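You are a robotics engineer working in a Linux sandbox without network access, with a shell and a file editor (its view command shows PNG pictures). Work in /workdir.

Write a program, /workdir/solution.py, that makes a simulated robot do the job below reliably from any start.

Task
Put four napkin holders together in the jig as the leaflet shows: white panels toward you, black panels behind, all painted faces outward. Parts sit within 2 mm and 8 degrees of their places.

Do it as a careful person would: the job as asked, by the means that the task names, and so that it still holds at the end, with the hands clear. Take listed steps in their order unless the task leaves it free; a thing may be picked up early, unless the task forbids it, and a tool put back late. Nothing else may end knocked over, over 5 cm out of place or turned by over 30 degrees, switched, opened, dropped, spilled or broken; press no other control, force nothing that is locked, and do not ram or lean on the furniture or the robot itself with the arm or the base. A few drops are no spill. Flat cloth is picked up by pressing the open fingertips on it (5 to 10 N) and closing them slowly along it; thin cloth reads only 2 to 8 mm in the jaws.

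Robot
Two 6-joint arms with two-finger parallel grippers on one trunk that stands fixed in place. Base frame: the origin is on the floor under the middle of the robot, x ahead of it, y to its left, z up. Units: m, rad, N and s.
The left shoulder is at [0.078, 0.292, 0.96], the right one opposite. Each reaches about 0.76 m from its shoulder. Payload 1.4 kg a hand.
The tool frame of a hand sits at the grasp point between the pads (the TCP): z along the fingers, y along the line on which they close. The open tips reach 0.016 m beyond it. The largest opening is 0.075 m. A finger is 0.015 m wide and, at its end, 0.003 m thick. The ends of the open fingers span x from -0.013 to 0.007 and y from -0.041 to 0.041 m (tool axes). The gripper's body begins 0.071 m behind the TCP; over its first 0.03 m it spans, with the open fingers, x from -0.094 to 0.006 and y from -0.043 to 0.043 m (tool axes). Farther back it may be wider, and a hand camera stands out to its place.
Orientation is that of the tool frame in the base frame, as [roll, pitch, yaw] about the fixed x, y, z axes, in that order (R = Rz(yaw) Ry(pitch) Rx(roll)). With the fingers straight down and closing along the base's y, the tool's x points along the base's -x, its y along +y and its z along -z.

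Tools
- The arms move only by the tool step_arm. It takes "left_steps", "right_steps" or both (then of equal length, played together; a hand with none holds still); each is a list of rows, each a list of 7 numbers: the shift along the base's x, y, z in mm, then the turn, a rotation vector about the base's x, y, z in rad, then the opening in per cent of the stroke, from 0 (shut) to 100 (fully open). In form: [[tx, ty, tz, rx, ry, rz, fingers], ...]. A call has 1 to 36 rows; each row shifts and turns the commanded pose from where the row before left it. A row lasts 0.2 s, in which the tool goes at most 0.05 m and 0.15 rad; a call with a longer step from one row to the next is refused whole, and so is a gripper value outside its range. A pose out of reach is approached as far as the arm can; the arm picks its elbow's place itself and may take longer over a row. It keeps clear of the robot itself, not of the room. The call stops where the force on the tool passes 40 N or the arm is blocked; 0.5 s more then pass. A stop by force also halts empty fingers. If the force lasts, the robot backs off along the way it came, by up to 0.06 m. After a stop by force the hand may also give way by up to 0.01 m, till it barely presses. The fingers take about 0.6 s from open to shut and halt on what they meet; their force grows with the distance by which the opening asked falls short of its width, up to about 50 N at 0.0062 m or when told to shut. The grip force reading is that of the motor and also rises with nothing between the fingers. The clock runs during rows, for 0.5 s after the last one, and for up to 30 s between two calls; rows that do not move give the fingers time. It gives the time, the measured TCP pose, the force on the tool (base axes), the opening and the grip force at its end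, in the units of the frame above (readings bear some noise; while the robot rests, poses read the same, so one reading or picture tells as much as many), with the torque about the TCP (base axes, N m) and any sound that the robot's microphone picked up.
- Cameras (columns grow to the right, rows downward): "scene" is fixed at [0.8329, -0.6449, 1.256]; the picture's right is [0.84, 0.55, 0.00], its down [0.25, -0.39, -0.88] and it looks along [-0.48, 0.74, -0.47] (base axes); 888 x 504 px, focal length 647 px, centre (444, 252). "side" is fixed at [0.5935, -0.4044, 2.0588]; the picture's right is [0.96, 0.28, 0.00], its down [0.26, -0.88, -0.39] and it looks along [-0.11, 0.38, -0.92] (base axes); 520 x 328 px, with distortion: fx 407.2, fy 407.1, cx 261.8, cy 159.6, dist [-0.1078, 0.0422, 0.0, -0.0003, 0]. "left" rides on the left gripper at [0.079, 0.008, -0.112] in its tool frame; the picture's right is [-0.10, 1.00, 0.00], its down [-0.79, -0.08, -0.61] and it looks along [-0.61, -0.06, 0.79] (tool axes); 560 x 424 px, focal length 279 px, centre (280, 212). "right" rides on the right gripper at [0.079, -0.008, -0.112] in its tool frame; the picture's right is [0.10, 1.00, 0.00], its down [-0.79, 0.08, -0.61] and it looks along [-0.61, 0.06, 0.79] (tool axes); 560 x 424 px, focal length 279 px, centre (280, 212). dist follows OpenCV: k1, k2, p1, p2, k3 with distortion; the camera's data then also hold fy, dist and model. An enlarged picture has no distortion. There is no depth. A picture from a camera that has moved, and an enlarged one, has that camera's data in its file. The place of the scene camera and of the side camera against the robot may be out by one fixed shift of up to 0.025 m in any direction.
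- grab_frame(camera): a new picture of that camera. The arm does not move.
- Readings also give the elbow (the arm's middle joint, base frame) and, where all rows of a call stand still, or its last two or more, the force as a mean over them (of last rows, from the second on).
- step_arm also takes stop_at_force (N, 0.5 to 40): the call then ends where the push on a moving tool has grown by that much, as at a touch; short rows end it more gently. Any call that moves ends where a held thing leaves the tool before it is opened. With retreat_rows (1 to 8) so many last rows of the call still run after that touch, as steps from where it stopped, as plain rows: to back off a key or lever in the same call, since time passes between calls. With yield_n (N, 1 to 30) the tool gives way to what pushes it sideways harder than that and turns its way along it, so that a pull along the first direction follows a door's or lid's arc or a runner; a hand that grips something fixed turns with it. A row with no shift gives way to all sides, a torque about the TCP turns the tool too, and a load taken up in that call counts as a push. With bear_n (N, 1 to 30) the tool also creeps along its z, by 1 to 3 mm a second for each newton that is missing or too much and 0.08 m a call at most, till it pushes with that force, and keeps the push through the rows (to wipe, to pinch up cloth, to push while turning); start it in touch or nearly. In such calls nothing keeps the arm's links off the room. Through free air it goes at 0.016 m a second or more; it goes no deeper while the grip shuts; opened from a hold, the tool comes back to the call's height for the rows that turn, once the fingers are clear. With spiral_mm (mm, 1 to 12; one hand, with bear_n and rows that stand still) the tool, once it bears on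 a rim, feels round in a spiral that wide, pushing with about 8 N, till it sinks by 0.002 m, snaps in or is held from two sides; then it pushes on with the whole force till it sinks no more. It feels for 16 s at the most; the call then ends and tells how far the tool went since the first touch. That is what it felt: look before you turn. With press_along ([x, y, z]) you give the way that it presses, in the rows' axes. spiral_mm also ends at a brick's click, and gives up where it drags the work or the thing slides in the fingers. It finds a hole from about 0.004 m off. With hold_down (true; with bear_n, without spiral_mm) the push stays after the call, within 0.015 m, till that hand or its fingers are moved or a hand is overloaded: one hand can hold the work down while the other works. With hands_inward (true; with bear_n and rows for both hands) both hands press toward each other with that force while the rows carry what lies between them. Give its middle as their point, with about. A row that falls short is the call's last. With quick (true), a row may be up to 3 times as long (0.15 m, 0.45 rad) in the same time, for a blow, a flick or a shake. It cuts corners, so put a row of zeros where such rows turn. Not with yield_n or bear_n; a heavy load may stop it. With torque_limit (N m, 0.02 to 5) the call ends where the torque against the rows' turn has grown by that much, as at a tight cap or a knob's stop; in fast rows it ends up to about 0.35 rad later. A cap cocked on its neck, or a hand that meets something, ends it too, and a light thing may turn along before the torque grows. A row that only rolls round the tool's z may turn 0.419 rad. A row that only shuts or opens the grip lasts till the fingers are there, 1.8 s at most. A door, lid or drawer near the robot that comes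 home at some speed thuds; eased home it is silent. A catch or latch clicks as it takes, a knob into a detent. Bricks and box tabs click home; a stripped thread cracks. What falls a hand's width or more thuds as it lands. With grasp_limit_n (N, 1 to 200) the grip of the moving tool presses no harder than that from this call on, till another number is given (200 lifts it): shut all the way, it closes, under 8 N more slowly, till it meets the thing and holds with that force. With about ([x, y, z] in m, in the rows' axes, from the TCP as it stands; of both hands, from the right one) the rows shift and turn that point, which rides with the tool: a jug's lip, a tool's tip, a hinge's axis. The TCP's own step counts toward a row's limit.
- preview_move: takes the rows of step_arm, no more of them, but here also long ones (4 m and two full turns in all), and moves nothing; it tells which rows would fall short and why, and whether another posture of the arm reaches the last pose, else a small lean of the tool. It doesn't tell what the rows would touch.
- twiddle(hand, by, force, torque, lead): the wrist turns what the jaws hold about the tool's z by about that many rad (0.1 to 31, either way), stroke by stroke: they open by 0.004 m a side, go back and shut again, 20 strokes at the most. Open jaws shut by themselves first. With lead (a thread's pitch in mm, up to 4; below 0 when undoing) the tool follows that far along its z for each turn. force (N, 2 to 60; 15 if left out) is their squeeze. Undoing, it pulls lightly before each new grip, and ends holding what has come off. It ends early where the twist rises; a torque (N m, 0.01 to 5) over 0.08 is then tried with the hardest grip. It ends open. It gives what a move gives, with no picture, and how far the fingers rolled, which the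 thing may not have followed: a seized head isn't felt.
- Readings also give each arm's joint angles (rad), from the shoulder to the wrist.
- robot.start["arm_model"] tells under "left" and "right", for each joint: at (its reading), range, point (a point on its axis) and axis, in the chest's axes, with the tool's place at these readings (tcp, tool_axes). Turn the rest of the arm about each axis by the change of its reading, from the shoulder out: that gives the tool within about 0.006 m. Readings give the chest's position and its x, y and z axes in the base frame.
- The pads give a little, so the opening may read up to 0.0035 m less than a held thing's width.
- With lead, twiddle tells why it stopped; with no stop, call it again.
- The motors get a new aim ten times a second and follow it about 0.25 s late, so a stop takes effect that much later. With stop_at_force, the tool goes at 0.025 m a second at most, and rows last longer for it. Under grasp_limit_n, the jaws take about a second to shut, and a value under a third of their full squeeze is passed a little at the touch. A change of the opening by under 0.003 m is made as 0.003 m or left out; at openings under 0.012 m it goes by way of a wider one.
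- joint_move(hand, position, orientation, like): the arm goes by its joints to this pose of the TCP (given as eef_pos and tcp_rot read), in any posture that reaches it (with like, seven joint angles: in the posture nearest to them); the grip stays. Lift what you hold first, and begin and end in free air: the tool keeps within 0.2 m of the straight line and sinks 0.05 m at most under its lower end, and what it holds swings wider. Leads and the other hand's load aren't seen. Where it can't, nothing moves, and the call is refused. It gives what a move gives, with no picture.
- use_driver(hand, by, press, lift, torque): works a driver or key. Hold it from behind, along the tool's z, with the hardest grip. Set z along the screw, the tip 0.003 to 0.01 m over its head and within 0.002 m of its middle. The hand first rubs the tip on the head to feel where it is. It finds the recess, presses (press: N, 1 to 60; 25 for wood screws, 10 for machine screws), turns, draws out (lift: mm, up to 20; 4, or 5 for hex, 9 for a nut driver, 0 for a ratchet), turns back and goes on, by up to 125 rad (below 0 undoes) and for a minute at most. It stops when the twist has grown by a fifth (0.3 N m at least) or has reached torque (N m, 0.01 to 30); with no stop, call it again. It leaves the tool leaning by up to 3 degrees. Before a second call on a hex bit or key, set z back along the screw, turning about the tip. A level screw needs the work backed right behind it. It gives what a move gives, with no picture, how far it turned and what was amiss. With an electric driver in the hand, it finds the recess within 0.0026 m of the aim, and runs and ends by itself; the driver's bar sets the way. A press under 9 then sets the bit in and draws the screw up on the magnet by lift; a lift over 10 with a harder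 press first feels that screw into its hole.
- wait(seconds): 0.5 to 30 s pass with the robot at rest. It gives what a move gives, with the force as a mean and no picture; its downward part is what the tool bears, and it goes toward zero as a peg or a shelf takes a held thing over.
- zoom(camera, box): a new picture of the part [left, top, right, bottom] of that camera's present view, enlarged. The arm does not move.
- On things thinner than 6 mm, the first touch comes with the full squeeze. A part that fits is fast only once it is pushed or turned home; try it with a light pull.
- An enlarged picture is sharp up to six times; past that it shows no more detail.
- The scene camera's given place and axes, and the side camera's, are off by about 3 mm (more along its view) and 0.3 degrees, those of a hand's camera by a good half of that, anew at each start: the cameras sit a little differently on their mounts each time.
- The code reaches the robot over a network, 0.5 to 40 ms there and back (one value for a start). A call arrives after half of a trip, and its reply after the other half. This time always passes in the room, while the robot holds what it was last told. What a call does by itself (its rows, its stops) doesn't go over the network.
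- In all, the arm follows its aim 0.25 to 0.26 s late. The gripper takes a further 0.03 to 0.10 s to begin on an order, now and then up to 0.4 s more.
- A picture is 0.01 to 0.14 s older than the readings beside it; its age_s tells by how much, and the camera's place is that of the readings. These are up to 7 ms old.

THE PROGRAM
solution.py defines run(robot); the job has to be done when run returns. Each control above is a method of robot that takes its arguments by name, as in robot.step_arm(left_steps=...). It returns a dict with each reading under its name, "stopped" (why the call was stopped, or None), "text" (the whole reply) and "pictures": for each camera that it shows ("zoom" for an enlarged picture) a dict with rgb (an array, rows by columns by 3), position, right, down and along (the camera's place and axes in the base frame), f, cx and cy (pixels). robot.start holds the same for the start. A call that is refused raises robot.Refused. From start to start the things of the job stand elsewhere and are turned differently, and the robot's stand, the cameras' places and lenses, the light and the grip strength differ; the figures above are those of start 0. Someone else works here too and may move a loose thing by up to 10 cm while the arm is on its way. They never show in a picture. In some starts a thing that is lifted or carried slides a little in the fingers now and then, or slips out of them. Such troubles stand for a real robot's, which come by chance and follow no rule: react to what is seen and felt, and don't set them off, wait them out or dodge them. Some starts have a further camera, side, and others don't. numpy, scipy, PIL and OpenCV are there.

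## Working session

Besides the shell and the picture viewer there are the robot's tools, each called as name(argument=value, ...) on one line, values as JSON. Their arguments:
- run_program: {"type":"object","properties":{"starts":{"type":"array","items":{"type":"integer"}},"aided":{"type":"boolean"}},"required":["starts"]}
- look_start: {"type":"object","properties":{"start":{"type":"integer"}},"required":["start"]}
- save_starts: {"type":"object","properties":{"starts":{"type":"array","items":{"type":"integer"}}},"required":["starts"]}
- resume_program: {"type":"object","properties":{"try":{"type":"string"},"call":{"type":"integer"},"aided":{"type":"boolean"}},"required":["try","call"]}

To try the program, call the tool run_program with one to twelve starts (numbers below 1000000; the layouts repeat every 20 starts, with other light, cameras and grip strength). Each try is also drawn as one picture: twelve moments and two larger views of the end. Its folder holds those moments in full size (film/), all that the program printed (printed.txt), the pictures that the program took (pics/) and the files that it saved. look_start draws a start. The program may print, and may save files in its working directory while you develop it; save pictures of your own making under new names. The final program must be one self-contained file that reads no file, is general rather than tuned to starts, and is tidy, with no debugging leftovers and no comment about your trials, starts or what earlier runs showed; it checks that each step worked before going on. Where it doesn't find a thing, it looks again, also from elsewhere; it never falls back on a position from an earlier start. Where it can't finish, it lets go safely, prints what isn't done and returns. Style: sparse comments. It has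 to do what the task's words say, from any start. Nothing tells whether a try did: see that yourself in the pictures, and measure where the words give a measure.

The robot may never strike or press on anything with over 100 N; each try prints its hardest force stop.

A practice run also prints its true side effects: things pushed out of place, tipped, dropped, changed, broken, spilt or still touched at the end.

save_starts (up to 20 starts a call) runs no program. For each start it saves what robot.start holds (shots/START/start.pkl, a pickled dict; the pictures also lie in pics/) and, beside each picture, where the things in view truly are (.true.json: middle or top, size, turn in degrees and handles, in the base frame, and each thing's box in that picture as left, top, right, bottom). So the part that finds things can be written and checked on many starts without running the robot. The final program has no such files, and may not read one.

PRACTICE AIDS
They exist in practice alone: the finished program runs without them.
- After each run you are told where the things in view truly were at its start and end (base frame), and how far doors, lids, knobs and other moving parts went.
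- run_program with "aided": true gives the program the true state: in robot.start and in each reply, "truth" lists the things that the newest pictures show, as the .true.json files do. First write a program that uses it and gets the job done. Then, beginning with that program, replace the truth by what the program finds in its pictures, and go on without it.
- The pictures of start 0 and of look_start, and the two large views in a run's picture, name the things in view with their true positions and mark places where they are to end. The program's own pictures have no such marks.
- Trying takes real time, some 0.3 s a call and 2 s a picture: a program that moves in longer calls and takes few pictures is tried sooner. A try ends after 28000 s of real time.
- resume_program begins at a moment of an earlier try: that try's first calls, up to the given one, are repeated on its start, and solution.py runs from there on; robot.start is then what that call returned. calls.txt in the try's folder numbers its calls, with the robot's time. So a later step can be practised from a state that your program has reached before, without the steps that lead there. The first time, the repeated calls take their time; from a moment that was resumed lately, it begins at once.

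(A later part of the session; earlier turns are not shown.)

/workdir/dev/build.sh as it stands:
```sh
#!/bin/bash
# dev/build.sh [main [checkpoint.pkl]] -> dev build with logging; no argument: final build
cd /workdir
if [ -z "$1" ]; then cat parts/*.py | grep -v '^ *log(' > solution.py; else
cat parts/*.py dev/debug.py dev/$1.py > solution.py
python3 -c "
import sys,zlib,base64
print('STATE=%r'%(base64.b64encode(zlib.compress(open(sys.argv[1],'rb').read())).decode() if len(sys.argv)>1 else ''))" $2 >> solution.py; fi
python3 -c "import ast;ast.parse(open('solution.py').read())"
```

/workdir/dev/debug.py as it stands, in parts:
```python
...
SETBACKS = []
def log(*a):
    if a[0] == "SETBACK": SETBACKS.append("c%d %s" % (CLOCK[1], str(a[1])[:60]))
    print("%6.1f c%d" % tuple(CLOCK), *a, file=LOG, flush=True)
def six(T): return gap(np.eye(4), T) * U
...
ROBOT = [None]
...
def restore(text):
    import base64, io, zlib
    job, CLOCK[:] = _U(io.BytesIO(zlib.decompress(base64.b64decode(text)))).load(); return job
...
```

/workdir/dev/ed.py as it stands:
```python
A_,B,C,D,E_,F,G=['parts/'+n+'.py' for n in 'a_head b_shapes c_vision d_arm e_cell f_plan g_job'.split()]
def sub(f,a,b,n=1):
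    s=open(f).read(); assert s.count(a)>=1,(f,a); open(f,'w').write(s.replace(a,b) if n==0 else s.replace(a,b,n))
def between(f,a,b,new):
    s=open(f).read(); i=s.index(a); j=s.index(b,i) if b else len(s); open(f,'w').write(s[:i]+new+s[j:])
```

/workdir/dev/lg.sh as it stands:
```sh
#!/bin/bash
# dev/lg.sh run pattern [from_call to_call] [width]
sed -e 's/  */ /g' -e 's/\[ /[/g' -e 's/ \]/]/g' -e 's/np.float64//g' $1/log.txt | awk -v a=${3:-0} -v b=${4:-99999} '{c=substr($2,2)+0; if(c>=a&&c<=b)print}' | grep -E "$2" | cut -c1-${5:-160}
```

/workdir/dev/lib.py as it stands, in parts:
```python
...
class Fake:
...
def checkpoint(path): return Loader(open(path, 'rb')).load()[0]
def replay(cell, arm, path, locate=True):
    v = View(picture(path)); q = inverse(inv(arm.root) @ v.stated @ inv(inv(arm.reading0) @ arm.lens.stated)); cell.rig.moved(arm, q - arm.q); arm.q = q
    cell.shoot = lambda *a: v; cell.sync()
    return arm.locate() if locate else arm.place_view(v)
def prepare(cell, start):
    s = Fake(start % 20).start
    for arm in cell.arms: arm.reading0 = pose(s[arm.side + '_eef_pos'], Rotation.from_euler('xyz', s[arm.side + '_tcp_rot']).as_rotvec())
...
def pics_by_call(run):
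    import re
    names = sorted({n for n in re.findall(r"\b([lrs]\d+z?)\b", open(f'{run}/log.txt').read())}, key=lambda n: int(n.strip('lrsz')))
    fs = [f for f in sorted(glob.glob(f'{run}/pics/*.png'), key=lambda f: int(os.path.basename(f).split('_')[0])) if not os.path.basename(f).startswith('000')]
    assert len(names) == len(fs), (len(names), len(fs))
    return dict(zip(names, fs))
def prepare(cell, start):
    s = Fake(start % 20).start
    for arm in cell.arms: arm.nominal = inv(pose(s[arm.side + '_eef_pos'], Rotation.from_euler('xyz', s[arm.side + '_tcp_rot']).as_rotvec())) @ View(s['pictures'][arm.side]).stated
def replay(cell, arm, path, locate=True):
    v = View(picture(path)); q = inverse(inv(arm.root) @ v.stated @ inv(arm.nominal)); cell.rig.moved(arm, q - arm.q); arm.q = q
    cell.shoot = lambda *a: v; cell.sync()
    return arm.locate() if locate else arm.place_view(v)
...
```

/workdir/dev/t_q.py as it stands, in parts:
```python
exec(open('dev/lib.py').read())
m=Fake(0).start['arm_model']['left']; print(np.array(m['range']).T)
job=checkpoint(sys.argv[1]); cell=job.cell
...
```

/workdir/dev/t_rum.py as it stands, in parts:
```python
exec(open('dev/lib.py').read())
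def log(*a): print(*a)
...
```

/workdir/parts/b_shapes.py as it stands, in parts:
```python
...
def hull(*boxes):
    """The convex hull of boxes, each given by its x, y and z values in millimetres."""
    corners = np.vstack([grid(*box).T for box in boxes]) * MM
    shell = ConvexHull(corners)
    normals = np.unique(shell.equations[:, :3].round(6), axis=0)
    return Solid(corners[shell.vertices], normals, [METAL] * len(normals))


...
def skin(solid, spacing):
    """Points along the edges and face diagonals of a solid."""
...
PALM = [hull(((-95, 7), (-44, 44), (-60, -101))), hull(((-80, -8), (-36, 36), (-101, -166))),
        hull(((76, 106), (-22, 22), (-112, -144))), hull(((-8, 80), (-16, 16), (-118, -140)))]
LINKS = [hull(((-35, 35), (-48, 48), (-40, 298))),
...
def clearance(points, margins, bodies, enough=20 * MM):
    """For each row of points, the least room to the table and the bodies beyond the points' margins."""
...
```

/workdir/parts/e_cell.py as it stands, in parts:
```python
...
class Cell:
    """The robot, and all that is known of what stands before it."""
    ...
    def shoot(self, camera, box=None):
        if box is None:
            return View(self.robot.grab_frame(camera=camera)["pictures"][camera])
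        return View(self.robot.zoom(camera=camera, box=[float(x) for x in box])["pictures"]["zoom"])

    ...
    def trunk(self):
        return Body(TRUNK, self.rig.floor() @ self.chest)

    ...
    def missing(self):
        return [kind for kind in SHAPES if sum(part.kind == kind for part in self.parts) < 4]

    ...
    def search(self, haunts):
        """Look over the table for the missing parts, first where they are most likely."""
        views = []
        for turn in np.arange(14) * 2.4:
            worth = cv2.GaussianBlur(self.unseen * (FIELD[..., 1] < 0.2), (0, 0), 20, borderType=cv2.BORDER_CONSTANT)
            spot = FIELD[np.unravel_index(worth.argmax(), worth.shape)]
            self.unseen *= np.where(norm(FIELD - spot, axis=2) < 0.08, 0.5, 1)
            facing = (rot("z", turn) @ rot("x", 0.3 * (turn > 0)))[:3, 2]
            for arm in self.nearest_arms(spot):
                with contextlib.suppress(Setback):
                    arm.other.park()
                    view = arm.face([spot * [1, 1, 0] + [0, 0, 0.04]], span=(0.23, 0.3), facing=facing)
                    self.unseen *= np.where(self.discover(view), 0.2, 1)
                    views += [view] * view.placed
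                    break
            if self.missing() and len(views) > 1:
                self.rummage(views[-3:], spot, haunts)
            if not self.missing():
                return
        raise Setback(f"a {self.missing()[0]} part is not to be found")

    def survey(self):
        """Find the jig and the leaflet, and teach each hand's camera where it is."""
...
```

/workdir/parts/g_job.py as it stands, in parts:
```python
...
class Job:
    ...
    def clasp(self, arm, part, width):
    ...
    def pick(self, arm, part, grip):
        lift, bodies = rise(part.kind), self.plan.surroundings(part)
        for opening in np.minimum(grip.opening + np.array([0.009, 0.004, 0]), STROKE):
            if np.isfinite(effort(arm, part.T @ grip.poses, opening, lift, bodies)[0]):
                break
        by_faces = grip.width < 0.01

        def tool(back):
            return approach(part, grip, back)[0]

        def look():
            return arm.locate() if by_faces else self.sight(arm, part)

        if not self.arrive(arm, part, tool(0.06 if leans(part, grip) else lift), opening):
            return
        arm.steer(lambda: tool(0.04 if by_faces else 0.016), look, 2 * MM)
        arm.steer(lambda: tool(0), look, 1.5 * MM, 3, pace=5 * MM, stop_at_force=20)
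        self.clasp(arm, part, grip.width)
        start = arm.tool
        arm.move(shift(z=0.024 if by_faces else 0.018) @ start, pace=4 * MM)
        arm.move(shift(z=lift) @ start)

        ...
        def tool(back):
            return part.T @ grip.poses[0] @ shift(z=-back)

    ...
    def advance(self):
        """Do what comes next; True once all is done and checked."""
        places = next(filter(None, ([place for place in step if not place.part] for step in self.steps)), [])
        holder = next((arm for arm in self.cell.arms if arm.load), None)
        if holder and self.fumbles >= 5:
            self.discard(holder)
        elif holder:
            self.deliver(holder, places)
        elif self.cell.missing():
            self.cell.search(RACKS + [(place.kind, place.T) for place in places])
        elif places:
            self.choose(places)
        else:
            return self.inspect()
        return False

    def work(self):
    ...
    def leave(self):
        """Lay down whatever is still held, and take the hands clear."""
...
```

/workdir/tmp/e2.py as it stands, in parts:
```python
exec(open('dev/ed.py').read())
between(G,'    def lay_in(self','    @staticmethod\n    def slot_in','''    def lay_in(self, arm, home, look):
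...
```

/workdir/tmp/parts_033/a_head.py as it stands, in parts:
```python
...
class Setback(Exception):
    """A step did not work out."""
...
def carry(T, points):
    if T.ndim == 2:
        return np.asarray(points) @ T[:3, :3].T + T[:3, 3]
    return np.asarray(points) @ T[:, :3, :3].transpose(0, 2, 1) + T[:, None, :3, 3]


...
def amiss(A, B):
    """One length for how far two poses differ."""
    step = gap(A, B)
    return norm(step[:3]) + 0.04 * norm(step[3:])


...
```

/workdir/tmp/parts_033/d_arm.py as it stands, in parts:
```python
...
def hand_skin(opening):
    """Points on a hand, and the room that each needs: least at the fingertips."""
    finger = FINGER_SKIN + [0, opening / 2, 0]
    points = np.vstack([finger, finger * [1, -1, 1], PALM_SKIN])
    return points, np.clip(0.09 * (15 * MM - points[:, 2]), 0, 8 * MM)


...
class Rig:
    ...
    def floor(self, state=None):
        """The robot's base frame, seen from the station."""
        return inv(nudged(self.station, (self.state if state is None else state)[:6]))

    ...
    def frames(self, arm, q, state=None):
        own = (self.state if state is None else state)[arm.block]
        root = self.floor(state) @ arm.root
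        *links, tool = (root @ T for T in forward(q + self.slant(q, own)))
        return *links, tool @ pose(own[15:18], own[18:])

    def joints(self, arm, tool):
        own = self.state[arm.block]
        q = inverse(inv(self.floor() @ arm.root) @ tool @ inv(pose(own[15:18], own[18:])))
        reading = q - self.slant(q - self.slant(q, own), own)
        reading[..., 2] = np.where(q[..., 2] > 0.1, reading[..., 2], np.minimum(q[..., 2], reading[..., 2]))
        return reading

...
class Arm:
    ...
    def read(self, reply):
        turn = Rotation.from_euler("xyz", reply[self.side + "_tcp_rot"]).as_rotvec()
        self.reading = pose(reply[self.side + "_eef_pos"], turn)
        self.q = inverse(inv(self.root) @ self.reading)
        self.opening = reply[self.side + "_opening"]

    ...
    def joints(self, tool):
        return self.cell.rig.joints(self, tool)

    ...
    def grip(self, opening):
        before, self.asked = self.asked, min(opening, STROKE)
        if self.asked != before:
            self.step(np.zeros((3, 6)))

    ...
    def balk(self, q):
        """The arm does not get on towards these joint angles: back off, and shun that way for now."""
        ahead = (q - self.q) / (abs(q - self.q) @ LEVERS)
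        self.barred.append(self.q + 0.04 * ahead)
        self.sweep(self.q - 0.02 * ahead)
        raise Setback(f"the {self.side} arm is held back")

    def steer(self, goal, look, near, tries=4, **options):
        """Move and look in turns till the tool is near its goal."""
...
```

```bash
cd /workdir && dev/lg.sh runs/031_start119 "." 116 200 175 | grep -v " cam " | head -90
```

```text
 242.9 c116 fit base ['l116z'] 0.93 297 moved [0.29 0.01 0.52 0.21 -0.11 0.09] at [-375.19 46.21 20.84 0.2 -0.11 -1.5] o125
 242.9 c116 fit base ['l116z'] 0.94 302 moved [-0.31 0.03 0.18 0. -0.08 -0.01] at [-375.15 46.21 20.52 0. -0.08 -1.51] o126
 244.5 c117 l 3 cmd [-0.7 0.3 -30.5 -0. 0.6 -0.] got [0.7 0.8 -29.6 -0.3 0.6 -0.5] F [-0. 0. 1.] open 69.7 
 244.5 c118 fit base ['l118z'] 0.94 303 moved [-0.08 0.31 0.95 0.21 -0.02 -0.08] at [-375.23 46.52 21.47 0.21 -0.1 -1.59] o127
 245.4 c119 l 1 cmd [-1.1 0.3 0.3 0.5 0. 0.3] got [-1.6 0.2 -0.1 0.5 0.2 0.5] F [-1. 1. 0.] open 69.7 
 245.4 c120 fit base ['l120z'] 0.93 297 moved [-0.56 0.42 -0. 0.12 0.09 0.17] at [-375.79 46.94 21.46 0.33 -0. -1.42] o128
 247.0 c121 l 4 cmd [-0.4 0.1 -15.6 0.1 -0. 0.] got [-0.3 -0.2 -9.4 0. -0. 0.1] F [0. -0. 0.] open 69.7 {'stop_at_force': 20}
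 247.0 c122 fit base ['l122z'] 0.92 294 moved [-0.1 0.1 0.05 -0.03 0.03 0.11] at [-375.89 47.03 21.52 0.29 0.03 -1.31] o129
 247.9 c123 l 2 cmd [-0.2 0.5 -6. 0. 0. 0.] got [-0.1 -0.1 -0. -0. -0. -0.] F [-0. -1. 1.] open 69.7 {'stop_at_force': 20}
 247.9 c124 fit base ['l124z'] 0.91 293 moved [-0.1 -0.03 0.03 -0.01 -0.03 -0.] at [-375.99 47. 21.54 0.29 -0. -1.31] o130
 248.8 c125 l 2 cmd [-0.2 0.5 -6. 0. -0. 0.] got [0.3 -0.1 -0.1 0. 0. -0.1] F [-1. -2. -0.] open 69.7 {'stop_at_force': 20}
 248.8 c126 fit base ['l126z'] 0.91 297 moved [0.39 -0.11 0.02 0.03 0.01 -0.12] at [-375.6 46.9 21.56 0.32 0.01 -1.43] o131
 250.6 c127 l 3 cmd [0. 0. 0. 0. 0. 0.] got [-0.6 0.8 0. -0.1 0. 0.1] F [-0. 0. 0.] open 0.0 
 252.1 c128 l 3 cmd [0. 0. 0. 0. 0. 0.] got [0.1 -0.1 -0. 0.1 -0. -0.1] F [-0. 1. 1.] open 70.1 
 252.1 c128 SETBACK the left hand did not get the base part
 254.1 c129 l 6 cmd [0.3 0.5 45.6 0.1 -0.1 0.] got [-0.1 -0.4 45.5 0.2 -0.2 0.1] F [1. 1. 0.] open 70.1 
 254.1 c129 CHOOSE base [-375.6 46.9 21.56 0.32 0.01 -1.43] [(-58.9), (40.8)] ('left', array([-1.34, 0. , 12.49, 0. , 160.5 , 0.]), array([1.1]))
 254.1 c129 CHECKPOINT
 254.1 c129 PICK left base 
 256.7 c130 l 8 cmd [6.5 31. -10.7 7.3 -6.1 -6.3] got [4.9 29.8 -12.7 7. -6. -6.1] F [1. 1. -1.] open 70.1 
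 258.2 c131 l 5 cmd [-2.6 -29.1 6.1 -7.7 -0.3 5.5] got [-1.8 -27.2 6.2 -7.4 -0.3 5.3] F [-1. 0. -0.] open 70.1 
 258.2 c133 fit base ['l133z'] 0.93 289 moved [0.39 -0.98 -0.57 -0.26 -0.09 -0.07] at [-375.21 45.91 20.99 0.06 -0.09 -1.5] o133
 258.2 c133 fit base ['l133z'] 0.94 290 moved [-0.29 -0. 0.25 -0.03 -0.1 -0.03] at [-375.1 45.86 20.74 -0.03 -0.1 -1.54] o134
 259.7 c134 l 2 cmd [-0.5 -1.6 -29.8 -0.3 0. 0.3] got [0.1 -0.4 -29.4 0. -0. -0.] F [-0. 0. 2.] open 70.1 
 259.7 c135 fit base ['l135z'] 0.90 287 moved [0.38 -0.11 0.67 0.21 0.13 -0.29] at [-374.72 45.75 21.41 0.18 0.03 -1.83] o135
 260.8 c136 l 4 cmd [-0.3 -1.3 -15.5 -0.1 0.1 0.1] got [0. -1.5 -1.9 -0.5 0.2 0.4] F [-1. -1. 1.] open 70.1 {'stop_at_force': 20}
 261.8 c137 l 2 cmd [-0. -0.3 4. -0.1 0. 0.1] got [0.3 0.3 4.5 -0. 0. 0.] F [-1. 1. -1.] open 70.1 
 261.8 c137 SETBACK the left arm is held back
 261.8 c137 CHOOSE base [-374.72 45.75 21.41 0.18 0.03 -1.83] [(-58.8), (40.2)] ('left', array([0.4 , 0. , 12.31, 0. , 167. , 0.]), array([1.21]))
 261.8 c137 CHECKPOINT
 261.8 c137 PICK left base 
 264.0 c138 l 6 cmd [16.7 40. 24.2 13.3 -0.2 -11.4] got [14.3 39. 22.5 12.9 -0.2 -11.6] F [-0. 1. -0.] open 70.1 
 266.3 c139 l 9 cmd [-13.6 -39.6 3.3 -12.1 6.6 12.] got [-12.5 -38.5 3.4 -11.2 6.4 12.] F [-0. 2. 0.] open 70.1 
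 267.3 c140 l 2 cmd [-0.9 -0.4 1.1 -0.4 0.2 0.1] got [-1. -1.2 2. -0.7 0.4 0.3] F [1. -1. 0.] open 70.1 
 267.3 c142 fit base ['l142z'] 0.94 304 moved [-0.58 0.34 -0.22 -0.07 -0.08 0.35] at [-375.3 46.09 21.19 0.11 -0.05 -1.48] o137
 267.3 c142 fit base ['l142z'] 0.94 303 moved [-0.3 0.03 0.22 -0.02 -0.07 -0.01] at [-375.11 46.07 20.66 -0.02 -0.07 -1.49] o138
 268.9 c143 l 3 cmd [-0.4 0.3 -31.1 0. -0.2 0.1] got [0.4 1.9 -28.3 0.1 -0. 0.] F [1. 1. 2.] open 70.1 
 268.9 c144 fit base ['l144z'] 0.92 297 moved [-0.45 0.69 0.92 0.25 -0.04 -0.01] at [-375.57 46.76 21.58 0.23 -0.11 -1.5] o139
 269.8 c145 l 1 cmd [-0.7 -0.1 -1. 0.2 -0.2 0.1] got [-1.8 -0. -2.2 0.1 -0.4 0.1] F [0. 1. 0.] open 70.1 
 269.8 c146 fit base ['l146z'] 0.93 299 moved [-0.18 -0.03 0.06 -0.08 0.02 0.02] at [-375.74 46.73 21.65 0.15 -0.09 -1.48] o140
 271.4 c147 l 4 cmd [0.1 -0.4 -15.4 0. 0.1 0.] got [0.4 0.2 -9.7 0. -0. 0.] F [1. -0. 0.] open 70.1 {'stop_at_force': 20}
 271.4 c148 fit base ['l148z'] 0.94 300 moved [0.24 -0.01 -0.23 -0. 0.05 -0.07] at [-375.51 46.72 21.41 0.15 -0.04 -1.54] o141
 272.5 c149 l 2 cmd [0.2 -0.4 -5.9 0. 0.1 -0.] got [0. 0. 0. 0. 0. 0.] F [1. -0. 1.] open 70.1 {'stop_at_force': 20}
 272.5 c150 fit base ['l150z'] 0.94 303 moved [-0. 0.03 0.07 0.02 0.02 0.] at [-375.51 46.75 21.48 0.17 -0.01 -1.54] o142
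 273.4 c151 l 2 cmd [0.2 -0.4 -5.8 0. 0.1 -0.] got [-0.1 -0.1 -0. -0. -0. -0.] F [-1. -1. 1.] open 70.1 {'stop_at_force': 20}
 273.4 c152 fit base ['l152z'] 0.93 299 moved [-0.04 -0.03 0.04 -0.01 -0. -0.01] at [-375.55 46.72 21.52 0.17 -0.02 -1.55] o143
 275.2 c153 l 3 cmd [0. 0. 0. 0. 0. 0.] got [0.4 -0.4 -0.4 0. 0. 0.] F [-0. -0. 0.] open 0.0 
 276.7 c154 l 3 cmd [0. 0. 0. 0. 0. 0.] got [-0.1 -0. 0. -0. 0. -0.] F [0. 0. 0.] open 69.9 
 276.7 c154 SETBACK the left hand did not get the base part
 278.4 c155 l 6 cmd [0.3 0.5 45.6 0.1 -0.1 0.] got [-0.8 -1.3 45.3 -0.1 0.1 0.1] F [1. -0. -0.] open 69.9 
 278.4 c155 CHOOSE base [-375.55 46.72 21.52 0.17 -0.02 -1.55] [(-58.1), (40.4)] ('left', array([-3.6 , 0. , 12.31, 0. , 167. , 0.]), array([1.91]))
 278.4 c155 CHECKPOINT
 278.4 c155 PICK left base 
 279.8 c156 l 2 cmd [-3.1 1.4 -5.6 0.2 0.1 -0.2] got [-3.1 1.4 -5.2 0.4 -0. -0.1] F [0. 2. -0.] open 69.9 
 279.8 c158 fit base ['l158z'] 0.90 291 moved [0.06 -1.01 -0.3 -0.19 0.07 0.05] at [-375.5 45.72 21.22 -0.02 0.05 -1.5] o145
 279.8 c158 fit base ['l158z'] 0.89 290 moved [-0.32 0.02 0.15 -0.01 -0.08 -0.03] at [-375.3 45.68 20.62 -0.01 -0.08 -1.53] o146
 281.5 c159 l 3 cmd [-0.2 -0.6 -30.6 -0.2 0.1 -0.1] got [-0.1 0.6 -30.7 -0.2 0.1 -0.1] F [0. -1. -0.] open 69.9 
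 281.5 c160 fit base ['l160z'] 0.91 303 moved [0.13 0.25 0.79 0. -0.05 -0.02] at [-375.17 45.93 21.4 -0.01 -0.12 -1.55] o147
 282.8 c161 l 3 cmd [0. -0.7 -14.9 -0.1 0.1 -0.] got [-0. -0.9 -8.2 -0.2 0.1 -0.] F [-0. -1. 1.] open 69.9 {'stop_at_force': 20}
 282.8 c162 fit base ['l162z'] 0.88 295 moved [-0.1 0.05 0. -0.01 0.07 -0.04] at [-375.27 45.98 21.41 -0.02 -0.06 -1.59] o148
 283.9 c163 l 2 cmd [0. -0. -6.5 0. 0. -0.1] got [0.1 0.2 -1.1 -0.1 0. 0.] F [-0. -1. 0.] open 69.9 {'stop_at_force': 20}
 283.9 c164 fit base ['l164z'] 0.88 296 moved [0.13 0.2 0.02 0.09 -0.14 0.05] at [-375.14 46.18 21.43 0.07 -0.19 -1.54] o149
 285.0 c165 l 2 cmd [0.1 -0. -5.4 0.1 -0.1 -0.1] got [0. 0. 0. 0. 0. 0.] F [-0. -2. 1.] open 69.9 {'stop_at_force': 20}
 285.0 c166 fit base ['l166z'] 0.88 297 moved [-0.08 -0. 0.04 -0.06 -0.01 -0.] at [-375.22 46.17 21.47 0.01 -0.2 -1.54] o150
 286.7 c167 l 3 cmd [0. 0. 0. 0. 0. 0.] got [-0.1 -0.2 -0.2 0.3 -0.1 0.] F [0. -1. 0.] open 0.0 
 288.3 c168 l 3 cmd [0. 0. 0. 0. 0. 0.] got [0.1 0.4 -0.1 -0.1 -0. 0.] F [0. 0. 0.] open 69.9 
 288.3 c168 SETBACK the left hand did not get the base part
 290.0 c169 l 6 cmd [0.3 0.5 45.7 0.1 -0.1 0.] got [-0.8 -0.5 46.8 -0. 0.2 -0.] F [1. -0. -1.] open 69.9 
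 290.0 c169 CHOOSE base [-375.22 46.17 21.47 0.01 -0.2 -1.54] [(-58.8), (40.7)] ('left', array([-3.6 , 0. , 12.31, 0. , 167. , 0.]), array([1.21]))
 290.0 c169 CHECKPOINT
 290.0 c169 PICK left base 
 291.4 c170 l 2 cmd [0.9 0.4 -6.8 0.1 -0.2 -0.1] got [2.5 0.9 -6.4 0.5 -0.3 -0.2] F [-2. 1. 1.] open 69.9 
 292.3 c171 l 2 cmd [-1.6 -0.4 -0.4 -0.4 0.1 0.] got [-1.7 -0.1 -0.1 -0.5 0.3 0.] F [-0. -0. 0.] open 69.9 
 292.3 c173 fit base ['l173z'] 0.95 303 moved [0.08 -0.15 -0.45 0.03 0.2 0.06] at [-375.14 46.03 21.02 0.04 0. -1.48] o152
 292.3 c173 fit base ['l173z'] 0.95 302 moved [-0.37 0.03 0.26 -0.02 -0.11 0.02] at [-374.99 46. 20.52 -0.02 -0.11 -1.45] o153
 294.0 c174 l 3 cmd [-0.2 -0.3 -30.4 -0. -0. 0.1] got [-0.5 -0.2 -30.6 0.1 -0.1 -0.1] F [-0. -1. 2.] open 69.9 
 294.0 c175 fit base ['l175z'] 0.96 306 moved [-0.3 0.15 0.57 0.05 -0.01 -0.16] at [-375.29 46.15 21.09 0.03 -0.12 -1.62] o154
 295.3 c176 l 4 cmd [-0. -0. -15. -0. 0. 0.1] got [-0.6 -0.1 -8.2 -0. 0.1 0.1] F [1. 0. 1.] open 69.9 {'stop_at_force': 20}
 295.3 c177 fit base ['l177z'] 0.92 298 moved [-0.43 0.19 0.25 0.07 0.09 0.1] at [-375.72 46.34 21.34 0.1 -0.03 -1.52] o155
 296.2 c178 l 2 cmd [0.2 0.3 -6.4 0. 0. 0.1] got [0. 0. 0. 0. 0. 0.] F [1. -1. 1.] open 69.9 {'stop_at_force': 20}
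 296.2 c179 fit base ['l179z'] 0.90 296 moved [-0.05 0.05 0.07 -0.04 0.07 -0.01] at [-375.77 46.4 21.41 0.06 0.04 -1.53] o156
 297.3 c180 l 2 cmd [0.1 0.3 -6.3 0. 0. 0.1] got [0. 0. 0. 0. 0. 0.] F [-0. -0. 1.] open 69.9 {'stop_at_force': 20}
 297.3 c181 fit base ['l181z'] 0.91 300 moved [0.05 0.02 -0.02 0.06 -0.07 -0.] at [-375.72 46.42 21.39 0.12 -0.03 -1.53] o157
 299.0 c182 l 3 cmd [0. 0. 0. 0. 0. 0.] got [0.5 0.2 -0.5 0. -0. -0.1] F [1. -1. 0.] open 0.0 
 300.6 c183 l 3 cmd [0. 0. 0. 0. 0. 0.] got [0.1 -0.1 -0. 0. 0. 0.] F [-1. 1. -0.] open 70.1 
 300.6 c183 SETBACK the left hand did not get the base part
 302.3 c184 l 6 cmd [0.3 0.4 45.7 0.1 -0. 0.] got [-0.9 -0.3 44.4 -0.2 0.2 -0.] F [2. -0. -1.] open 70.1 
 302.3 c184 CHOOSE base [-375.72 46.42 21.39 0.12 -0.03 -1.53] [(-58.8), (40.0)] ('left', array([-9.34, 0. , 12.49, 0. , 160.5 , 0.]), array([1.18]))
 302.3 c184 CHECKPOINT
 302.3 c184 PICK left base 
```

```bash
cd /workdir && dev/lg.sh runs/031_start119 "." 184 200 175 | grep -v " cam \| fit " | head -20; sed -n 121,128p runs/031_start119/calls.txt | cut -c1-250; python3 - <<'E'
exec(open('dev/lib.py').read())
run='runs/031_start119'; P=pics_by_call(run)
job=checkpoint(run+'/k0129.pkl'); cell=job.cell; prepare(cell,119); arm=cell.arms[0]
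for n in ['l120z','l126z','l152z','l166z','l181z']+[k for k in P if 184<int(k.strip('lrsz'))<197]:
    v=replay(cell,arm,P[n],False)
    *links,tool=cell.rig.frames(arm,arm.q[None])
    tr=[cell.trunk()]
    root=cell.rig.floor()@arm.root
    print(n,arm.q,'tool',(inv(cell.rig.floor())@tool[0])[:3,3]*1e3,'trunk: links',[round(1e3*clearance(carry(T,p)+0,0,tr,.1)[0]) for T,p in zip(links[1:],LINK_SKINS[1:])],'hand',round(1e3*clearance(carry(tool,hand_skin(.07)[0])+[0,0,0],0,tr,.2)[0]), 'palm',[round(1e3*clearance(carry(tool,skin(s,.01)),0,tr,.2)[0]) for s in PALM])
print([ (j['range']) for j in Fake(0).start['arm_model']['left']['joints']] if 'joints' in Fake(0).start['arm_model']['left'] else Fake(0).start['arm_model']['left'])
E
```

```text
 302.3 c184 l 6 cmd [0.3 0.4 45.7 0.1 -0. 0.] got [-0.9 -0.3 44.4 -0.2 0.2 -0.] F [2. -0. -1.] open 70.1 
 302.3 c184 CHOOSE base [-375.72 46.42 21.39 0.12 -0.03 -1.53] [(-58.8), (40.0)] ('left', array([-9.34, 0. , 12.49, 0. , 160.5 , 0.]), array([1.18]))
 302.3 c184 CHECKPOINT
 302.3 c184 PICK left base 
 304.0 c185 l 3 cmd [0. 0. 0. 0. 0. 0.] got [-0.5 -0.1 0.5 -0.2 -0.3 0.1] F [-0. -1. -1.] open 61.2 
 305.8 c186 l 6 cmd [15.5 23.1 16.8 5.1 -6.7 -10.8] got [15.2 22.6 16.1 4.9 -6.5 -10.5] F [-0. -1. -0.] open 61.2 
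 307.3 c187 l 5 cmd [-20.6 -21.3 -22.1 -5.3 0.2 10.4] got [-19. -21.2 -22.9 -5. 0.2 9.8] F [-1. -1. 1.] open 61.2 
 308.3 c188 l 2 cmd [-1. 0. 1.4 -0.1 -0. 0.6] got [-1.3 0. 2.1 -0.1 0. 0.7] F [0. 0. -1.] open 61.2 
 309.9 c191 l 3 cmd [0.5 -0.4 -30.8 -0.1 0. -0.] got [1.7 0.5 -29.6 0.1 -0.1 0.] F [-0. -0. 1.] open 61.2 
 311.4 c193 l 4 cmd [-0.5 -0.7 -16.1 -0.1 0.1 -0.3] got [-2.2 -0.4 -14.1 -0.1 0.1 0.2] F [0. -0. 1.] open 61.2 {'stop_at_force': 20}
 312.3 c195 l 1 cmd [0.8 -0.1 -1.2 0. -0. -0.2] got [0. 0. 0. 0. 0. 0.] F [0. -1. 1.] open 61.2 {'stop_at_force': 20}
 313.2 c197 l 1 cmd [0.8 -0. -1.2 0. -0. -0.2] got [0. 0. 0. 0. 0. 0.] F [1. -0. 2.] open 61.2 {'stop_at_force': 20}
 314.7 c199 l 3 cmd [0. 0. 0. 0. 0. 0.] got [0.1 -0.1 0.1 -0. -0. -0.1] F [0. -1. -0.] open 48.6 
 316.3 c200 l 5 cmd [0.1 0.3 18.3 0. -0. 0.] got [-0. -0.3 17.5 -0. 0. 0.] F [-0. 0. -2.] open 48.6 
121 247.0 s step_arm
122 247.0 s zoom
123 247.9 s step_arm
124 247.9 s zoom
125 248.8 s step_arm
126 248.9 s zoom
127 250.6 s step_arm
128 252.1 s step_arm
l120z [ 0.24 -0.06  2.48  0.59  0.21  1.08] tool [229.62 346.09 789.13] trunk: links [59, 43] hand 8 palm [24, 35, 12, 8]
l126z [ 0.24 -0.02  2.5   0.53  0.21  1.08] tool [229.29 346.22 779.68] trunk: links [56, 42] hand 8 palm [24, 33, 12, 8]
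l152z [ 0.23 -0.01  2.49  0.53  0.21  1.07] tool [232.32 344.74 779.6 ] trunk: links [59, 45] hand 9 palm [27, 36, 11, 10]
l166z [ 0.24 -0.01  2.49  0.54  0.21  1.08] tool [229.72 346.65 779.52] trunk: links [57, 43] hand 9 palm [25, 34, 13, 9]
l181z [ 0.25 -0.02  2.5   0.54  0.21  1.08] tool [228.92 347.11 780.24] trunk: links [56, 42] hand 9 palm [24, 33, 13, 9]
l189 [ 0.38 -0.25  2.46  0.78  0.33  1.2 ] tool [225.43 351.92 819.88] trunk: links [58, 42] hand 4 palm [13, 27, 25, 9]
l190z [ 0.38 -0.25  2.46  0.78  0.33  1.2 ] tool [225.43 351.91 819.88] trunk: links [58, 42] hand 4 palm [13, 27, 25, 9]
l192z [ 0.37 -0.12  2.52  0.58  0.33  1.2 ] tool [226.86 351.11 790.16] trunk: links [42, 24] hand 5 palm [14, 21, 24, 9]
l194z [ 0.38 -0.04  2.55  0.48  0.33  1.21] tool [225.1  352.5  775.73] trunk: links [36, 22] hand 7 palm [12, 16, 25, 9]
l196z [ 0.38 -0.04  2.55  0.48  0.33  1.21] tool [225.   352.5  775.72] trunk: links [36, 21] hand 7 palm [12, 16, 25, 9]
{'at': [0.42062, 0.07924, 0.0, 1.56277, 1.49906, 1.57603, 0.41923], 'range': [[-2.58309, 3.01942], [-1.53589, 2.05949], [0.0, 0.0], [0.03491, 3.05433], [-1.53589, 1.53589], [0.03491, 3.10669], [-2.05949, 2.05949]], 'point': [[0.06, 0.3, -0.0409], [0.0782, 0.2918, 0.0], [0.0782, 0.2918, 0.0], [0.0973, 0.2833, 0.2632], [0.3243, 0.1818, 0.3056], [0.3604, 0.1656, 0.2316], [0.3244, 0.1819, 0.1963]], 'axis': [[0.0, 0.0, -1.0], [0.4083, 0.9129, 0.0], [0.0, 0.0, 0.0], [0.4083, 0.9129, 0.0], [0.4083, 0.9129, 0.0], [0.9129, -0.4083, 0.0007], [-0.0027, -0.0044, 1.0]], 'slides': [False, False, False, False, False, False, False], 'tcp': [0.2808, 0.1826, 0.0652], 'tool_axes': [[-1.0, 0.0013, -0.0027], [0.0013, 1.0, 0.0044], [0.0027, 0.0044, -1.0]]}
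```

```bash
cd /workdir && python3 - <<'E'
exec(open('dev/ed.py').read())
sub(B,'hull(((76, 106), (-22, 22), (-112, -144)))','hull(((72, 114), (-29, 29), (-106, -150)))')
sub(G,'''        arm.steer(lambda: tool(0), look, 1.5 * MM, 3, pace=5 * MM, stop_at_force=20)
        self.clasp(arm, part, grip.width)
        start''','''        arm.steer(lambda: tool(0), look, 1.5 * MM, 3, pace=5 * MM, stop_at_force=20)
        if amiss(arm.tool, tool(0)) > 5.5 * MM:
            arm.balk(arm.joints(tool(0)))
        self.clasp(arm, part, grip.width)
        start''')
E
python3 - <<'E'
exec(open('dev/lib.py').read())
run='runs/031_start119'; P=pics_by_call(run)
job=checkpoint(run+'/k0129.pkl'); cell=job.cell; prepare(cell,119); arm=cell.arms[0]
for n in ['l126z','l152z','l166z','l181z','l196z']:
    v=replay(cell,arm,P[n],False)
    *links,tool=cell.rig.frames(arm,arm.q[None]); tr=[cell.trunk()]
    print(n,'palm',[round(1e3*clearance(carry(tool,skin(s,.01)),0,tr,.2)[0]) for s in PALM])
E
grep -h -B4 "open 48\.\|open 2\.[0-9]\|open 3\.[0-9]" runs/031_start*/log.txt runs/027*/log.txt | grep "stop_at_force" | sed 's/  */ /g; s/\[ /[/g' | awk '{print $6,$7,$8,"|",$13,$14,$15}' | tr -d '[]' | awk '{d=sqrt(($1-$5)^2+($2-$6)^2+($3-$7)^2); printf "%.1f ",d}' | tr ' ' '\n' | sort -n | tail -25 | tr '\n' ' '
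```

```text
l126z palm [24, 33, 3, 8]
l152z palm [27, 36, 2, 10]
l166z palm [25, 34, 4, 9]
l181z palm [24, 33, 5, 9]
l196z palm [12, 16, 16, 9]
41.5 41.7 41.8 42.0 42.0 42.1 42.2 42.8 43.2 43.3 43.4 43.7 44.1 44.6 46.3 47.5 49.6 57.9 58.2 60.1 62.0 62.4 65.6 65.8 66.9 
```

```bash
cd /workdir && python3 - <<'E'
exec(open('dev/ed.py').read())
sub(E_,'''        raise Setback(f"a {self.missing()[0]} part is not to be found")''','''        raise Setback(f"a {self.missing()[0]} part is not to be found")''')
sub(G,'''        elif self.cell.missing():
''','''        elif self.cell.missing():
''')
E
cat > dev/main_d.py <<'E'
DROP=dict(p=.07,rng=None,last=-1,n=0)
_step3=Arm.step
def step3(self,rows,**o):
    rows=np.array(rows); rng=DROP["rng"]; part=self.load
    if part is not None and self.other.load is None and len(rows)>4 and not o and CLOCK[1]>DROP["last"] and part.T[2,3]>.03 and rng.uniform()<DROP["p"]:
        k=rng.integers(1,len(rows)-2); _step3(self,rows[:k]); DROP["last"]=CLOCK[1]+45
        log("SETBACK","DROP %s at %s"%(part.kind,six(part.T).round()[:3]))
        self.asked=min(self.width+.014,STROKE); _step3(self,rows[k:k+2]); self.asked=0
        return _step3(self,np.zeros((3,6)))
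    return _step3(self,rows,**o)
Arm.step=step3
_search=Cell.search
def search(self,h):
    checkpoint(JOB[0]); log("SEARCH"); before=list(self.parts)
    try: _search(self,h)
    except Setback:
        DROP["n"]+=1
        if DROP["n"]>1: raise RuntimeError("not found")
        raise
    DROP["n"]=0
    for p in self.parts:
        if p not in before:
            log("FOUND",p.kind,six(p.T),"up %.2f"%p.top[2,2])
            v=self.shoot("scene"); v.T=self.rig.floor()@v.stated
            cv2.imwrite("found%04d.jpg"%CLOCK[1],self.shoot("scene",v.box(carry(p.T,p.corners),220)).rgb[::2,::2,::-1])
Cell.search=search
JOB=[None]
def run(robot):
    DUMP["fits"]=True; ROBOT[0]=robot; DROP["rng"]=np.random.default_rng(int(abs(robot.start["left_eef_pos"][0])*1e4)+SEED)
    t=time.process_time()
    JOB[0]=job=restore(STATE) if STATE else Job(robot); cell=job.cell
    try:
        if not STATE: cell.survey()
        job.work()
        print("DONE")
    except Setback as e: print("GAVE UP",e)
    except Exception: traceback.print_exc()
    if cell.rig: job.leave()
    print("cpu %.0f"%(time.process_time()-t), "setbacks:", SETBACKS)
SEED=0
E
dev/build.sh && cp solution.py tmp/final_a.py && wc -l solution.py
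```

```text
2006 solution.py
```

```bash
cd /workdir && dev/build.sh main_d && rm -rf runs/01[0-9]_* runs/00*_* runs/02[0-2]_* && df -h . | tail -1
```

```text
/dev/vda        252G  5.1G   77G   7% /
```

run_program(starts=[100,101,103,104,107,113])

```text
start 100: the program ran to its end; ended at 76 s after 26 calls; force stops 0; side effects: none; picture: runs/033_start100/film.png
truly, at the start (base frame, m): white panel middle [0.257, 0.228, 0.783], turned -45.0 degrees; white panel middle [0.291, 0.262, 0.783], turned -45.0 degrees; white panel middle [0.325, 0.296, 0.783], turned -45.0 degrees; white panel middle [0.358, 0.33, 0.783], turned -45.0 degrees; white base middle [0.36, 0.429, 0.743], turned 169.0 degrees; white base middle [0.436, 0.22, 0.759], turned -88.0 degrees; black panel middle [0.582, -0.097, 0.783], turned -45.0 degrees; black panel middle [0.616, -0.063, 0.783], turned -45.0 degrees; black panel middle [0.649, -0.029, 0.783], turned -45.0 degrees; black panel middle [0.683, 0.005, 0.783], turned -45.0 degrees; white base middle [0.533, 0.041, 0.759], turned 179.0 degrees; white base middle [0.547, -0.182, 0.743], turned -30.0 degrees
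truly, at the end (base frame, m): white panel middle [0.257, 0.228, 0.783], turned -45.0 degrees; white panel middle [0.291, 0.262, 0.783], turned -45.0 degrees; white panel middle [0.325, 0.296, 0.783], turned -45.0 degrees; white panel middle [0.358, 0.33, 0.783], turned -45.0 degrees; white base middle [0.36, 0.429, 0.743], turned 169.0 degrees; white base middle [0.436, 0.22, 0.759], turned -88.0 degrees; black panel middle [0.582, -0.097, 0.783], turned -45.0 degrees; black panel middle [0.616, -0.063, 0.783], turned -45.0 degrees; black panel middle [0.649, -0.029, 0.783], turned -45.0 degrees; black panel middle [0.683, 0.005, 0.783], turned -45.0 degrees; white base middle [0.533, 0.041, 0.759], turned 179.0 degrees; white base middle [0.547, -0.182, 0.743], turned -30.0 degrees
Traceback (most recent call last):
  File "solution.py", line 2123, in run
    job.work()
    ~~~~~~~~^^
  File "solution.py", line 1983, in work
    if self.advance():
       ~~~~~~~~~~~~^^
  File "solution.py", line 1971, in advance
    self.cell.search(RACKS + [(place.kind, place.T) for place in places])
    ~~~~~~~~~~~~~~~~^^^^^^^^^^^^^^^^^^^^^^^^^^^^^^^^^^^^^^^^^^^^^^^^^^^^^
  File "solution.py", line 2104, in search
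    try: _search(self,h)
         ~~~~~~~^^^^^^^^
  File "solution.py", line 1265, in search
    views += [view] * view.placed
             ~~~~~~~^~~~~~~~~~~~~
TypeError: can't multiply sequence by non-int of type 'numpy.bool'
cpu 7 setbacks: []

start 101: the program ran to its end; ended at 60 s after 19 calls; force stops 0; side effects: none; picture: runs/033_start101/film.png
truly, at the start (base frame, m): white panel middle [0.393, -0.07, 0.783], turned -90.0 degrees; white panel middle [0.441, -0.07, 0.783], turned -90.0 degrees; white panel middle [0.489, -0.07, 0.783], turned -90.0 degrees; white panel middle [0.537, -0.07, 0.783], turned -90.0 degrees; white base middle [0.411, -0.213, 0.759], turned 137.0 degrees; white base middle [0.588, -0.099, 0.743], turned 98.0 degrees; black panel middle [0.392, -0.53, 0.783], turned -90.0 degrees; black panel middle [0.44, -0.53, 0.783], turned -90.0 degrees; black panel middle [0.488, -0.53, 0.783], turned -90.0 degrees; black panel middle [0.536, -0.53, 0.783], turned -90.0 degrees; white base middle [0.311, -0.54, 0.743], turned -110.0 degrees; white base middle [0.512, -0.364, 0.759], turned -156.0 degrees
truly, at the end (base frame, m): white panel middle [0.393, -0.07, 0.783], turned -90.0 degrees; white panel middle [0.441, -0.07, 0.783], turned -90.0 degrees; white panel middle [0.489, -0.07, 0.783], turned -90.0 degrees; white panel middle [0.537, -0.07, 0.783], turned -90.0 degrees; white base middle [0.411, -0.213, 0.759], turned 137.0 degrees; white base middle [0.588, -0.099, 0.743], turned 98.0 degrees; black panel middle [0.392, -0.53, 0.783], turned -90.0 degrees; black panel middle [0.44, -0.53, 0.783], turned -90.0 degrees; black panel middle [0.488, -0.53, 0.783], turned -90.0 degrees; black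 panel middle [0.536, -0.53, 0.783], turned -90.0 degrees; white base middle [0.311, -0.54, 0.743], turned -110.0 degrees; white base middle [0.512, -0.364, 0.759], turned -156.0 degrees
Traceback (most recent call last):
  File "solution.py", line 2123, in run
    job.work()
    ~~~~~~~~^^
  File "solution.py", line 1983, in work
    if self.advance():
       ~~~~~~~~~~~~^^
  File "solution.py", line 1971, in advance
    self.cell.search(RACKS + [(place.kind, place.T) for place in places])
    ~~~~~~~~~~~~~~~~^^^^^^^^^^^^^^^^^^^^^^^^^^^^^^^^^^^^^^^^^^^^^^^^^^^^^
  File "solution.py", line 2104, in search
    try: _search(self,h)
         ~~~~~~~^^^^^^^^
  File "solution.py", line 1265, in search
    views += [view] * view.placed
             ~~~~~~~^~~~~~~~~~~~~
TypeError: can't multiply sequence by non-int of type 'numpy.bool'
cpu 7 setbacks: []

start 103: the program ran to its end; ended at 78 s after 25 calls; force stops 0; side effects: none; picture: runs/033_start103/film.png
truly, at the start (base frame, m): white panel middle [0.257, 0.158, 0.783], turned -45.0 degrees; white panel middle [0.291, 0.192, 0.783], turned -45.0 degrees; white panel middle [0.325, 0.226, 0.783], turned -45.0 degrees; white panel middle [0.358, 0.26, 0.783], turned -45.0 degrees; white base middle [0.307, 0.026, 0.753], turned 76.0 degrees; white base middle [0.284, 0.385, 0.751], turned 110.0 degrees; black panel middle [0.582, -0.168, 0.783], turned -45.0 degrees; black panel middle [0.616, -0.134, 0.783], turned -45.0 degrees; black panel middle [0.649, -0.1, 0.783], turned -45.0 degrees; black panel middle [0.683, -0.066, 0.783], turned -45.0 degrees; white base middle [0.472, -0.026, 0.759], turned 69.0 degrees; white base middle [0.495, -0.204, 0.743], turned 119.0 degrees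; leaflet middle [0.663, 0.278, 0.873], turned -29.0 degrees
truly, at the end (base frame, m): white panel middle [0.257, 0.158, 0.783], turned -45.0 degrees; white panel middle [0.291, 0.192, 0.783], turned -45.0 degrees; white panel middle [0.325, 0.226, 0.783], turned -45.0 degrees; white panel middle [0.358, 0.26, 0.783], turned -45.0 degrees; white base middle [0.307, 0.026, 0.753], turned 76.0 degrees; white base middle [0.284, 0.385, 0.751], turned 110.0 degrees; black panel middle [0.582, -0.168, 0.783], turned -45.0 degrees; black panel middle [0.616, -0.134, 0.783], turned -45.0 degrees; black panel middle [0.649, -0.1, 0.783], turned -45.0 degrees; black panel middle [0.683, -0.066, 0.783], turned -45.0 degrees; white base middle [0.472, -0.026, 0.759], turned 69.0 degrees; white base middle [0.495, -0.204, 0.743], turned 119.0 degrees
Traceback (most recent call last):
  File "solution.py", line 2123, in run
    job.work()
    ~~~~~~~~^^
  File "solution.py", line 1983, in work
    if self.advance():
       ~~~~~~~~~~~~^^
  File "solution.py", line 1971, in advance
    self.cell.search(RACKS + [(place.kind, place.T) for place in places])
    ~~~~~~~~~~~~~~~~^^^^^^^^^^^^^^^^^^^^^^^^^^^^^^^^^^^^^^^^^^^^^^^^^^^^^
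  File "solution.py", line 2104, in search
    try: _search(self,h)
         ~~~~~~~^^^^^^^^
  File "solution.py", line 1265, in search
    views += [view] * view.placed
             ~~~~~~~^~~~~~~~~~~~~
TypeError: can't multiply sequence by non-int of type 'numpy.bool'
cpu 7 setbacks: []

start 104: the program ran to its end; ended at 76 s after 25 calls; force stops 0; side effects: none; picture: runs/033_start104/film.png
truly, at the start (base frame, m): white panel middle [0.257, 0.158, 0.783], turned -45.0 degrees; white panel middle [0.291, 0.192, 0.783], turned -45.0 degrees; white panel middle [0.324, 0.226, 0.783], turned -45.0 degrees; white panel middle [0.358, 0.26, 0.783], turned -45.0 degrees; white base middle [0.375, 0.072, 0.759], turned -50.0 degrees; white base middle [0.315, 0.405, 0.743], turned -137.0 degrees; black panel middle [0.582, -0.168, 0.783], turned -45.0 degrees; black panel middle [0.616, -0.134, 0.783], turned -45.0 degrees; black panel middle [0.65, -0.1, 0.783], turned -45.0 degrees; black panel middle [0.683, -0.066, 0.783], turned -45.0 degrees; white base middle [0.505, -0.034, 0.758], turned 169.0 degrees; white base middle [0.549, -0.263, 0.743], turned 103.0 degrees; leaflet middle [0.704, 0.226, 0.873], turned -55.0 degrees
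truly, at the end (base frame, m): white panel middle [0.257, 0.158, 0.783], turned -45.0 degrees; white panel middle [0.291, 0.192, 0.783], turned -45.0 degrees; white panel middle [0.324, 0.226, 0.783], turned -45.0 degrees; white panel middle [0.358, 0.26, 0.783], turned -45.0 degrees; white base middle [0.375, 0.072, 0.759], turned -50.0 degrees; white base middle [0.315, 0.405, 0.743], turned -137.0 degrees; black panel middle [0.582, -0.168, 0.783], turned -45.0 degrees; black panel middle [0.616, -0.134, 0.783], turned -45.0 degrees; black panel middle [0.65, -0.1, 0.783], turned -45.0 degrees; black panel middle [0.683, -0.066, 0.783], turned -45.0 degrees; white base middle [0.505, -0.034, 0.758], turned 169.0 degrees; white base middle [0.549, -0.263, 0.743], turned 103.0 degrees
Traceback (most recent call last):
  File "solution.py", line 2123, in run
    job.work()
    ~~~~~~~~^^
  File "solution.py", line 1983, in work
    if self.advance():
       ~~~~~~~~~~~~^^
  File "solution.py", line 1971, in advance
    self.cell.search(RACKS + [(place.kind, place.T) for place in places])
    ~~~~~~~~~~~~~~~~^^^^^^^^^^^^^^^^^^^^^^^^^^^^^^^^^^^^^^^^^^^^^^^^^^^^^
  File "solution.py", line 2104, in search
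    try: _search(self,h)
         ~~~~~~~^^^^^^^^
  File "solution.py", line 1265, in search
    views += [view] * view.placed
             ~~~~~~~^~~~~~~~~~~~~
TypeError: can't multiply sequence by non-int of type 'numpy.bool'
cpu 7 setbacks: []

start 107: the program ran to its end; ended at 60 s after 20 calls; force stops 0; side effects: none; picture: runs/033_start107/film.png
truly, at the start (base frame, m): white panel middle [0.393, -0.07, 0.783], turned -90.0 degrees; white panel middle [0.441, -0.07, 0.783], turned -90.0 degrees; white panel middle [0.489, -0.07, 0.783], turned -90.0 degrees; white panel middle [0.537, -0.07, 0.783], turned -90.0 degrees; white base middle [0.602, 0.063, 0.743], turned -112.0 degrees; white base middle [0.511, 0.075, 0.758], turned -92.0 degrees; black panel middle [0.392, -0.53, 0.783], turned -90.0 degrees; black panel middle [0.44, -0.53, 0.783], turned -90.0 degrees; black panel middle [0.488, -0.53, 0.783], turned -90.0 degrees; black panel middle [0.536, -0.53, 0.783], turned -90.0 degrees; white base middle [0.415, -0.758, 0.751], turned -91.0 degrees; white base middle [0.59, -0.693, 0.751], turned -169.0 degrees
truly, at the end (base frame, m): white panel middle [0.393, -0.07, 0.783], turned -90.0 degrees; white panel middle [0.441, -0.07, 0.783], turned -90.0 degrees; white panel middle [0.489, -0.07, 0.783], turned -90.0 degrees; white panel middle [0.537, -0.07, 0.783], turned -90.0 degrees; white base middle [0.602, 0.063, 0.743], turned -112.0 degrees; white base middle [0.511, 0.075, 0.758], turned -92.0 degrees; black panel middle [0.392, -0.53, 0.783], turned -90.0 degrees; black panel middle [0.44, -0.53, 0.783], turned -90.0 degrees; black panel middle [0.488, -0.53, 0.783], turned -90.0 degrees; black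 panel middle [0.536, -0.53, 0.783], turned -90.0 degrees; white base middle [0.415, -0.758, 0.751], turned -91.0 degrees; white base middle [0.59, -0.693, 0.751], turned -169.0 degrees
Traceback (most recent call last):
  File "solution.py", line 2123, in run
    job.work()
    ~~~~~~~~^^
  File "solution.py", line 1983, in work
    if self.advance():
       ~~~~~~~~~~~~^^
  File "solution.py", line 1971, in advance
    self.cell.search(RACKS + [(place.kind, place.T) for place in places])
    ~~~~~~~~~~~~~~~~^^^^^^^^^^^^^^^^^^^^^^^^^^^^^^^^^^^^^^^^^^^^^^^^^^^^^
  File "solution.py", line 2104, in search
    try: _search(self,h)
         ~~~~~~~^^^^^^^^
  File "solution.py", line 1265, in search
    views += [view] * view.placed
             ~~~~~~~^~~~~~~~~~~~~
TypeError: can't multiply sequence by non-int of type 'numpy.bool'
cpu 5 setbacks: []

start 113: the program ran to its end; ended at 51 s after 17 calls; force stops 0; side effects: none; picture: runs/033_start113/film.png
truly, at the start (base frame, m): white panel middle [0.221, 0.264, 0.783], turned -45.0 degrees; white panel middle [0.255, 0.298, 0.783], turned -45.0 degrees; white panel middle [0.289, 0.332, 0.783], turned -45.0 degrees; white panel middle [0.323, 0.366, 0.783], turned -45.0 degrees; white base middle [0.43, 0.305, 0.756], turned 40.0 degrees; white base middle [0.262, 0.498, 0.744], turned 41.0 degrees; black panel middle [0.546, -0.062, 0.783], turned -45.0 degrees; black panel middle [0.58, -0.028, 0.783], turned -45.0 degrees; black panel middle [0.614, 0.006, 0.783], turned -45.0 degrees; black panel middle [0.648, 0.04, 0.783], turned -45.0 degrees; white base middle [0.61, -0.199, 0.745], turned 18.0 degrees; white base middle [0.47, 0.056, 0.759], turned 125.0 degrees; leaflet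 middle [0.606, 0.424, 0.873], turned -35.0 degrees
truly, at the end (base frame, m): white panel middle [0.221, 0.264, 0.783], turned -45.0 degrees; white panel middle [0.255, 0.298, 0.783], turned -45.0 degrees; white panel middle [0.289, 0.332, 0.783], turned -45.0 degrees; white panel middle [0.323, 0.366, 0.783], turned -45.0 degrees; white base middle [0.43, 0.305, 0.756], turned 40.0 degrees; white base middle [0.262, 0.498, 0.744], turned 41.0 degrees; black panel middle [0.546, -0.062, 0.783], turned -45.0 degrees; black panel middle [0.58, -0.028, 0.783], turned -45.0 degrees; black panel middle [0.614, 0.006, 0.783], turned -45.0 degrees; black panel middle [0.648, 0.04, 0.783], turned -45.0 degrees; white base middle [0.61, -0.199, 0.745], turned 18.0 degrees; white base middle [0.47, 0.056, 0.759], turned 125.0 degrees; leaflet middle [0.606, 0.424, 0.873], turned -35.0 degrees
Traceback (most recent call last):
  File "solution.py", line 2123, in run
    job.work()
    ~~~~~~~~^^
  File "solution.py", line 1983, in work
    if self.advance():
       ~~~~~~~~~~~~^^
  File "solution.py", line 1971, in advance
    self.cell.search(RACKS + [(place.kind, place.T) for place in places])
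    ~~~~~~~~~~~~~~~~^^^^^^^^^^^^^^^^^^^^^^^^^^^^^^^^^^^^^^^^^^^^^^^^^^^^^
  File "solution.py", line 2104, in search
    try: _search(self,h)
         ~~~~~~~^^^^^^^^
  File "solution.py", line 1265, in search
    views += [view] * view.placed
             ~~~~~~~^~~~~~~~~~~~~
TypeError: can't multiply sequence by non-int of type 'numpy.bool'
cpu 6 setbacks: []
```

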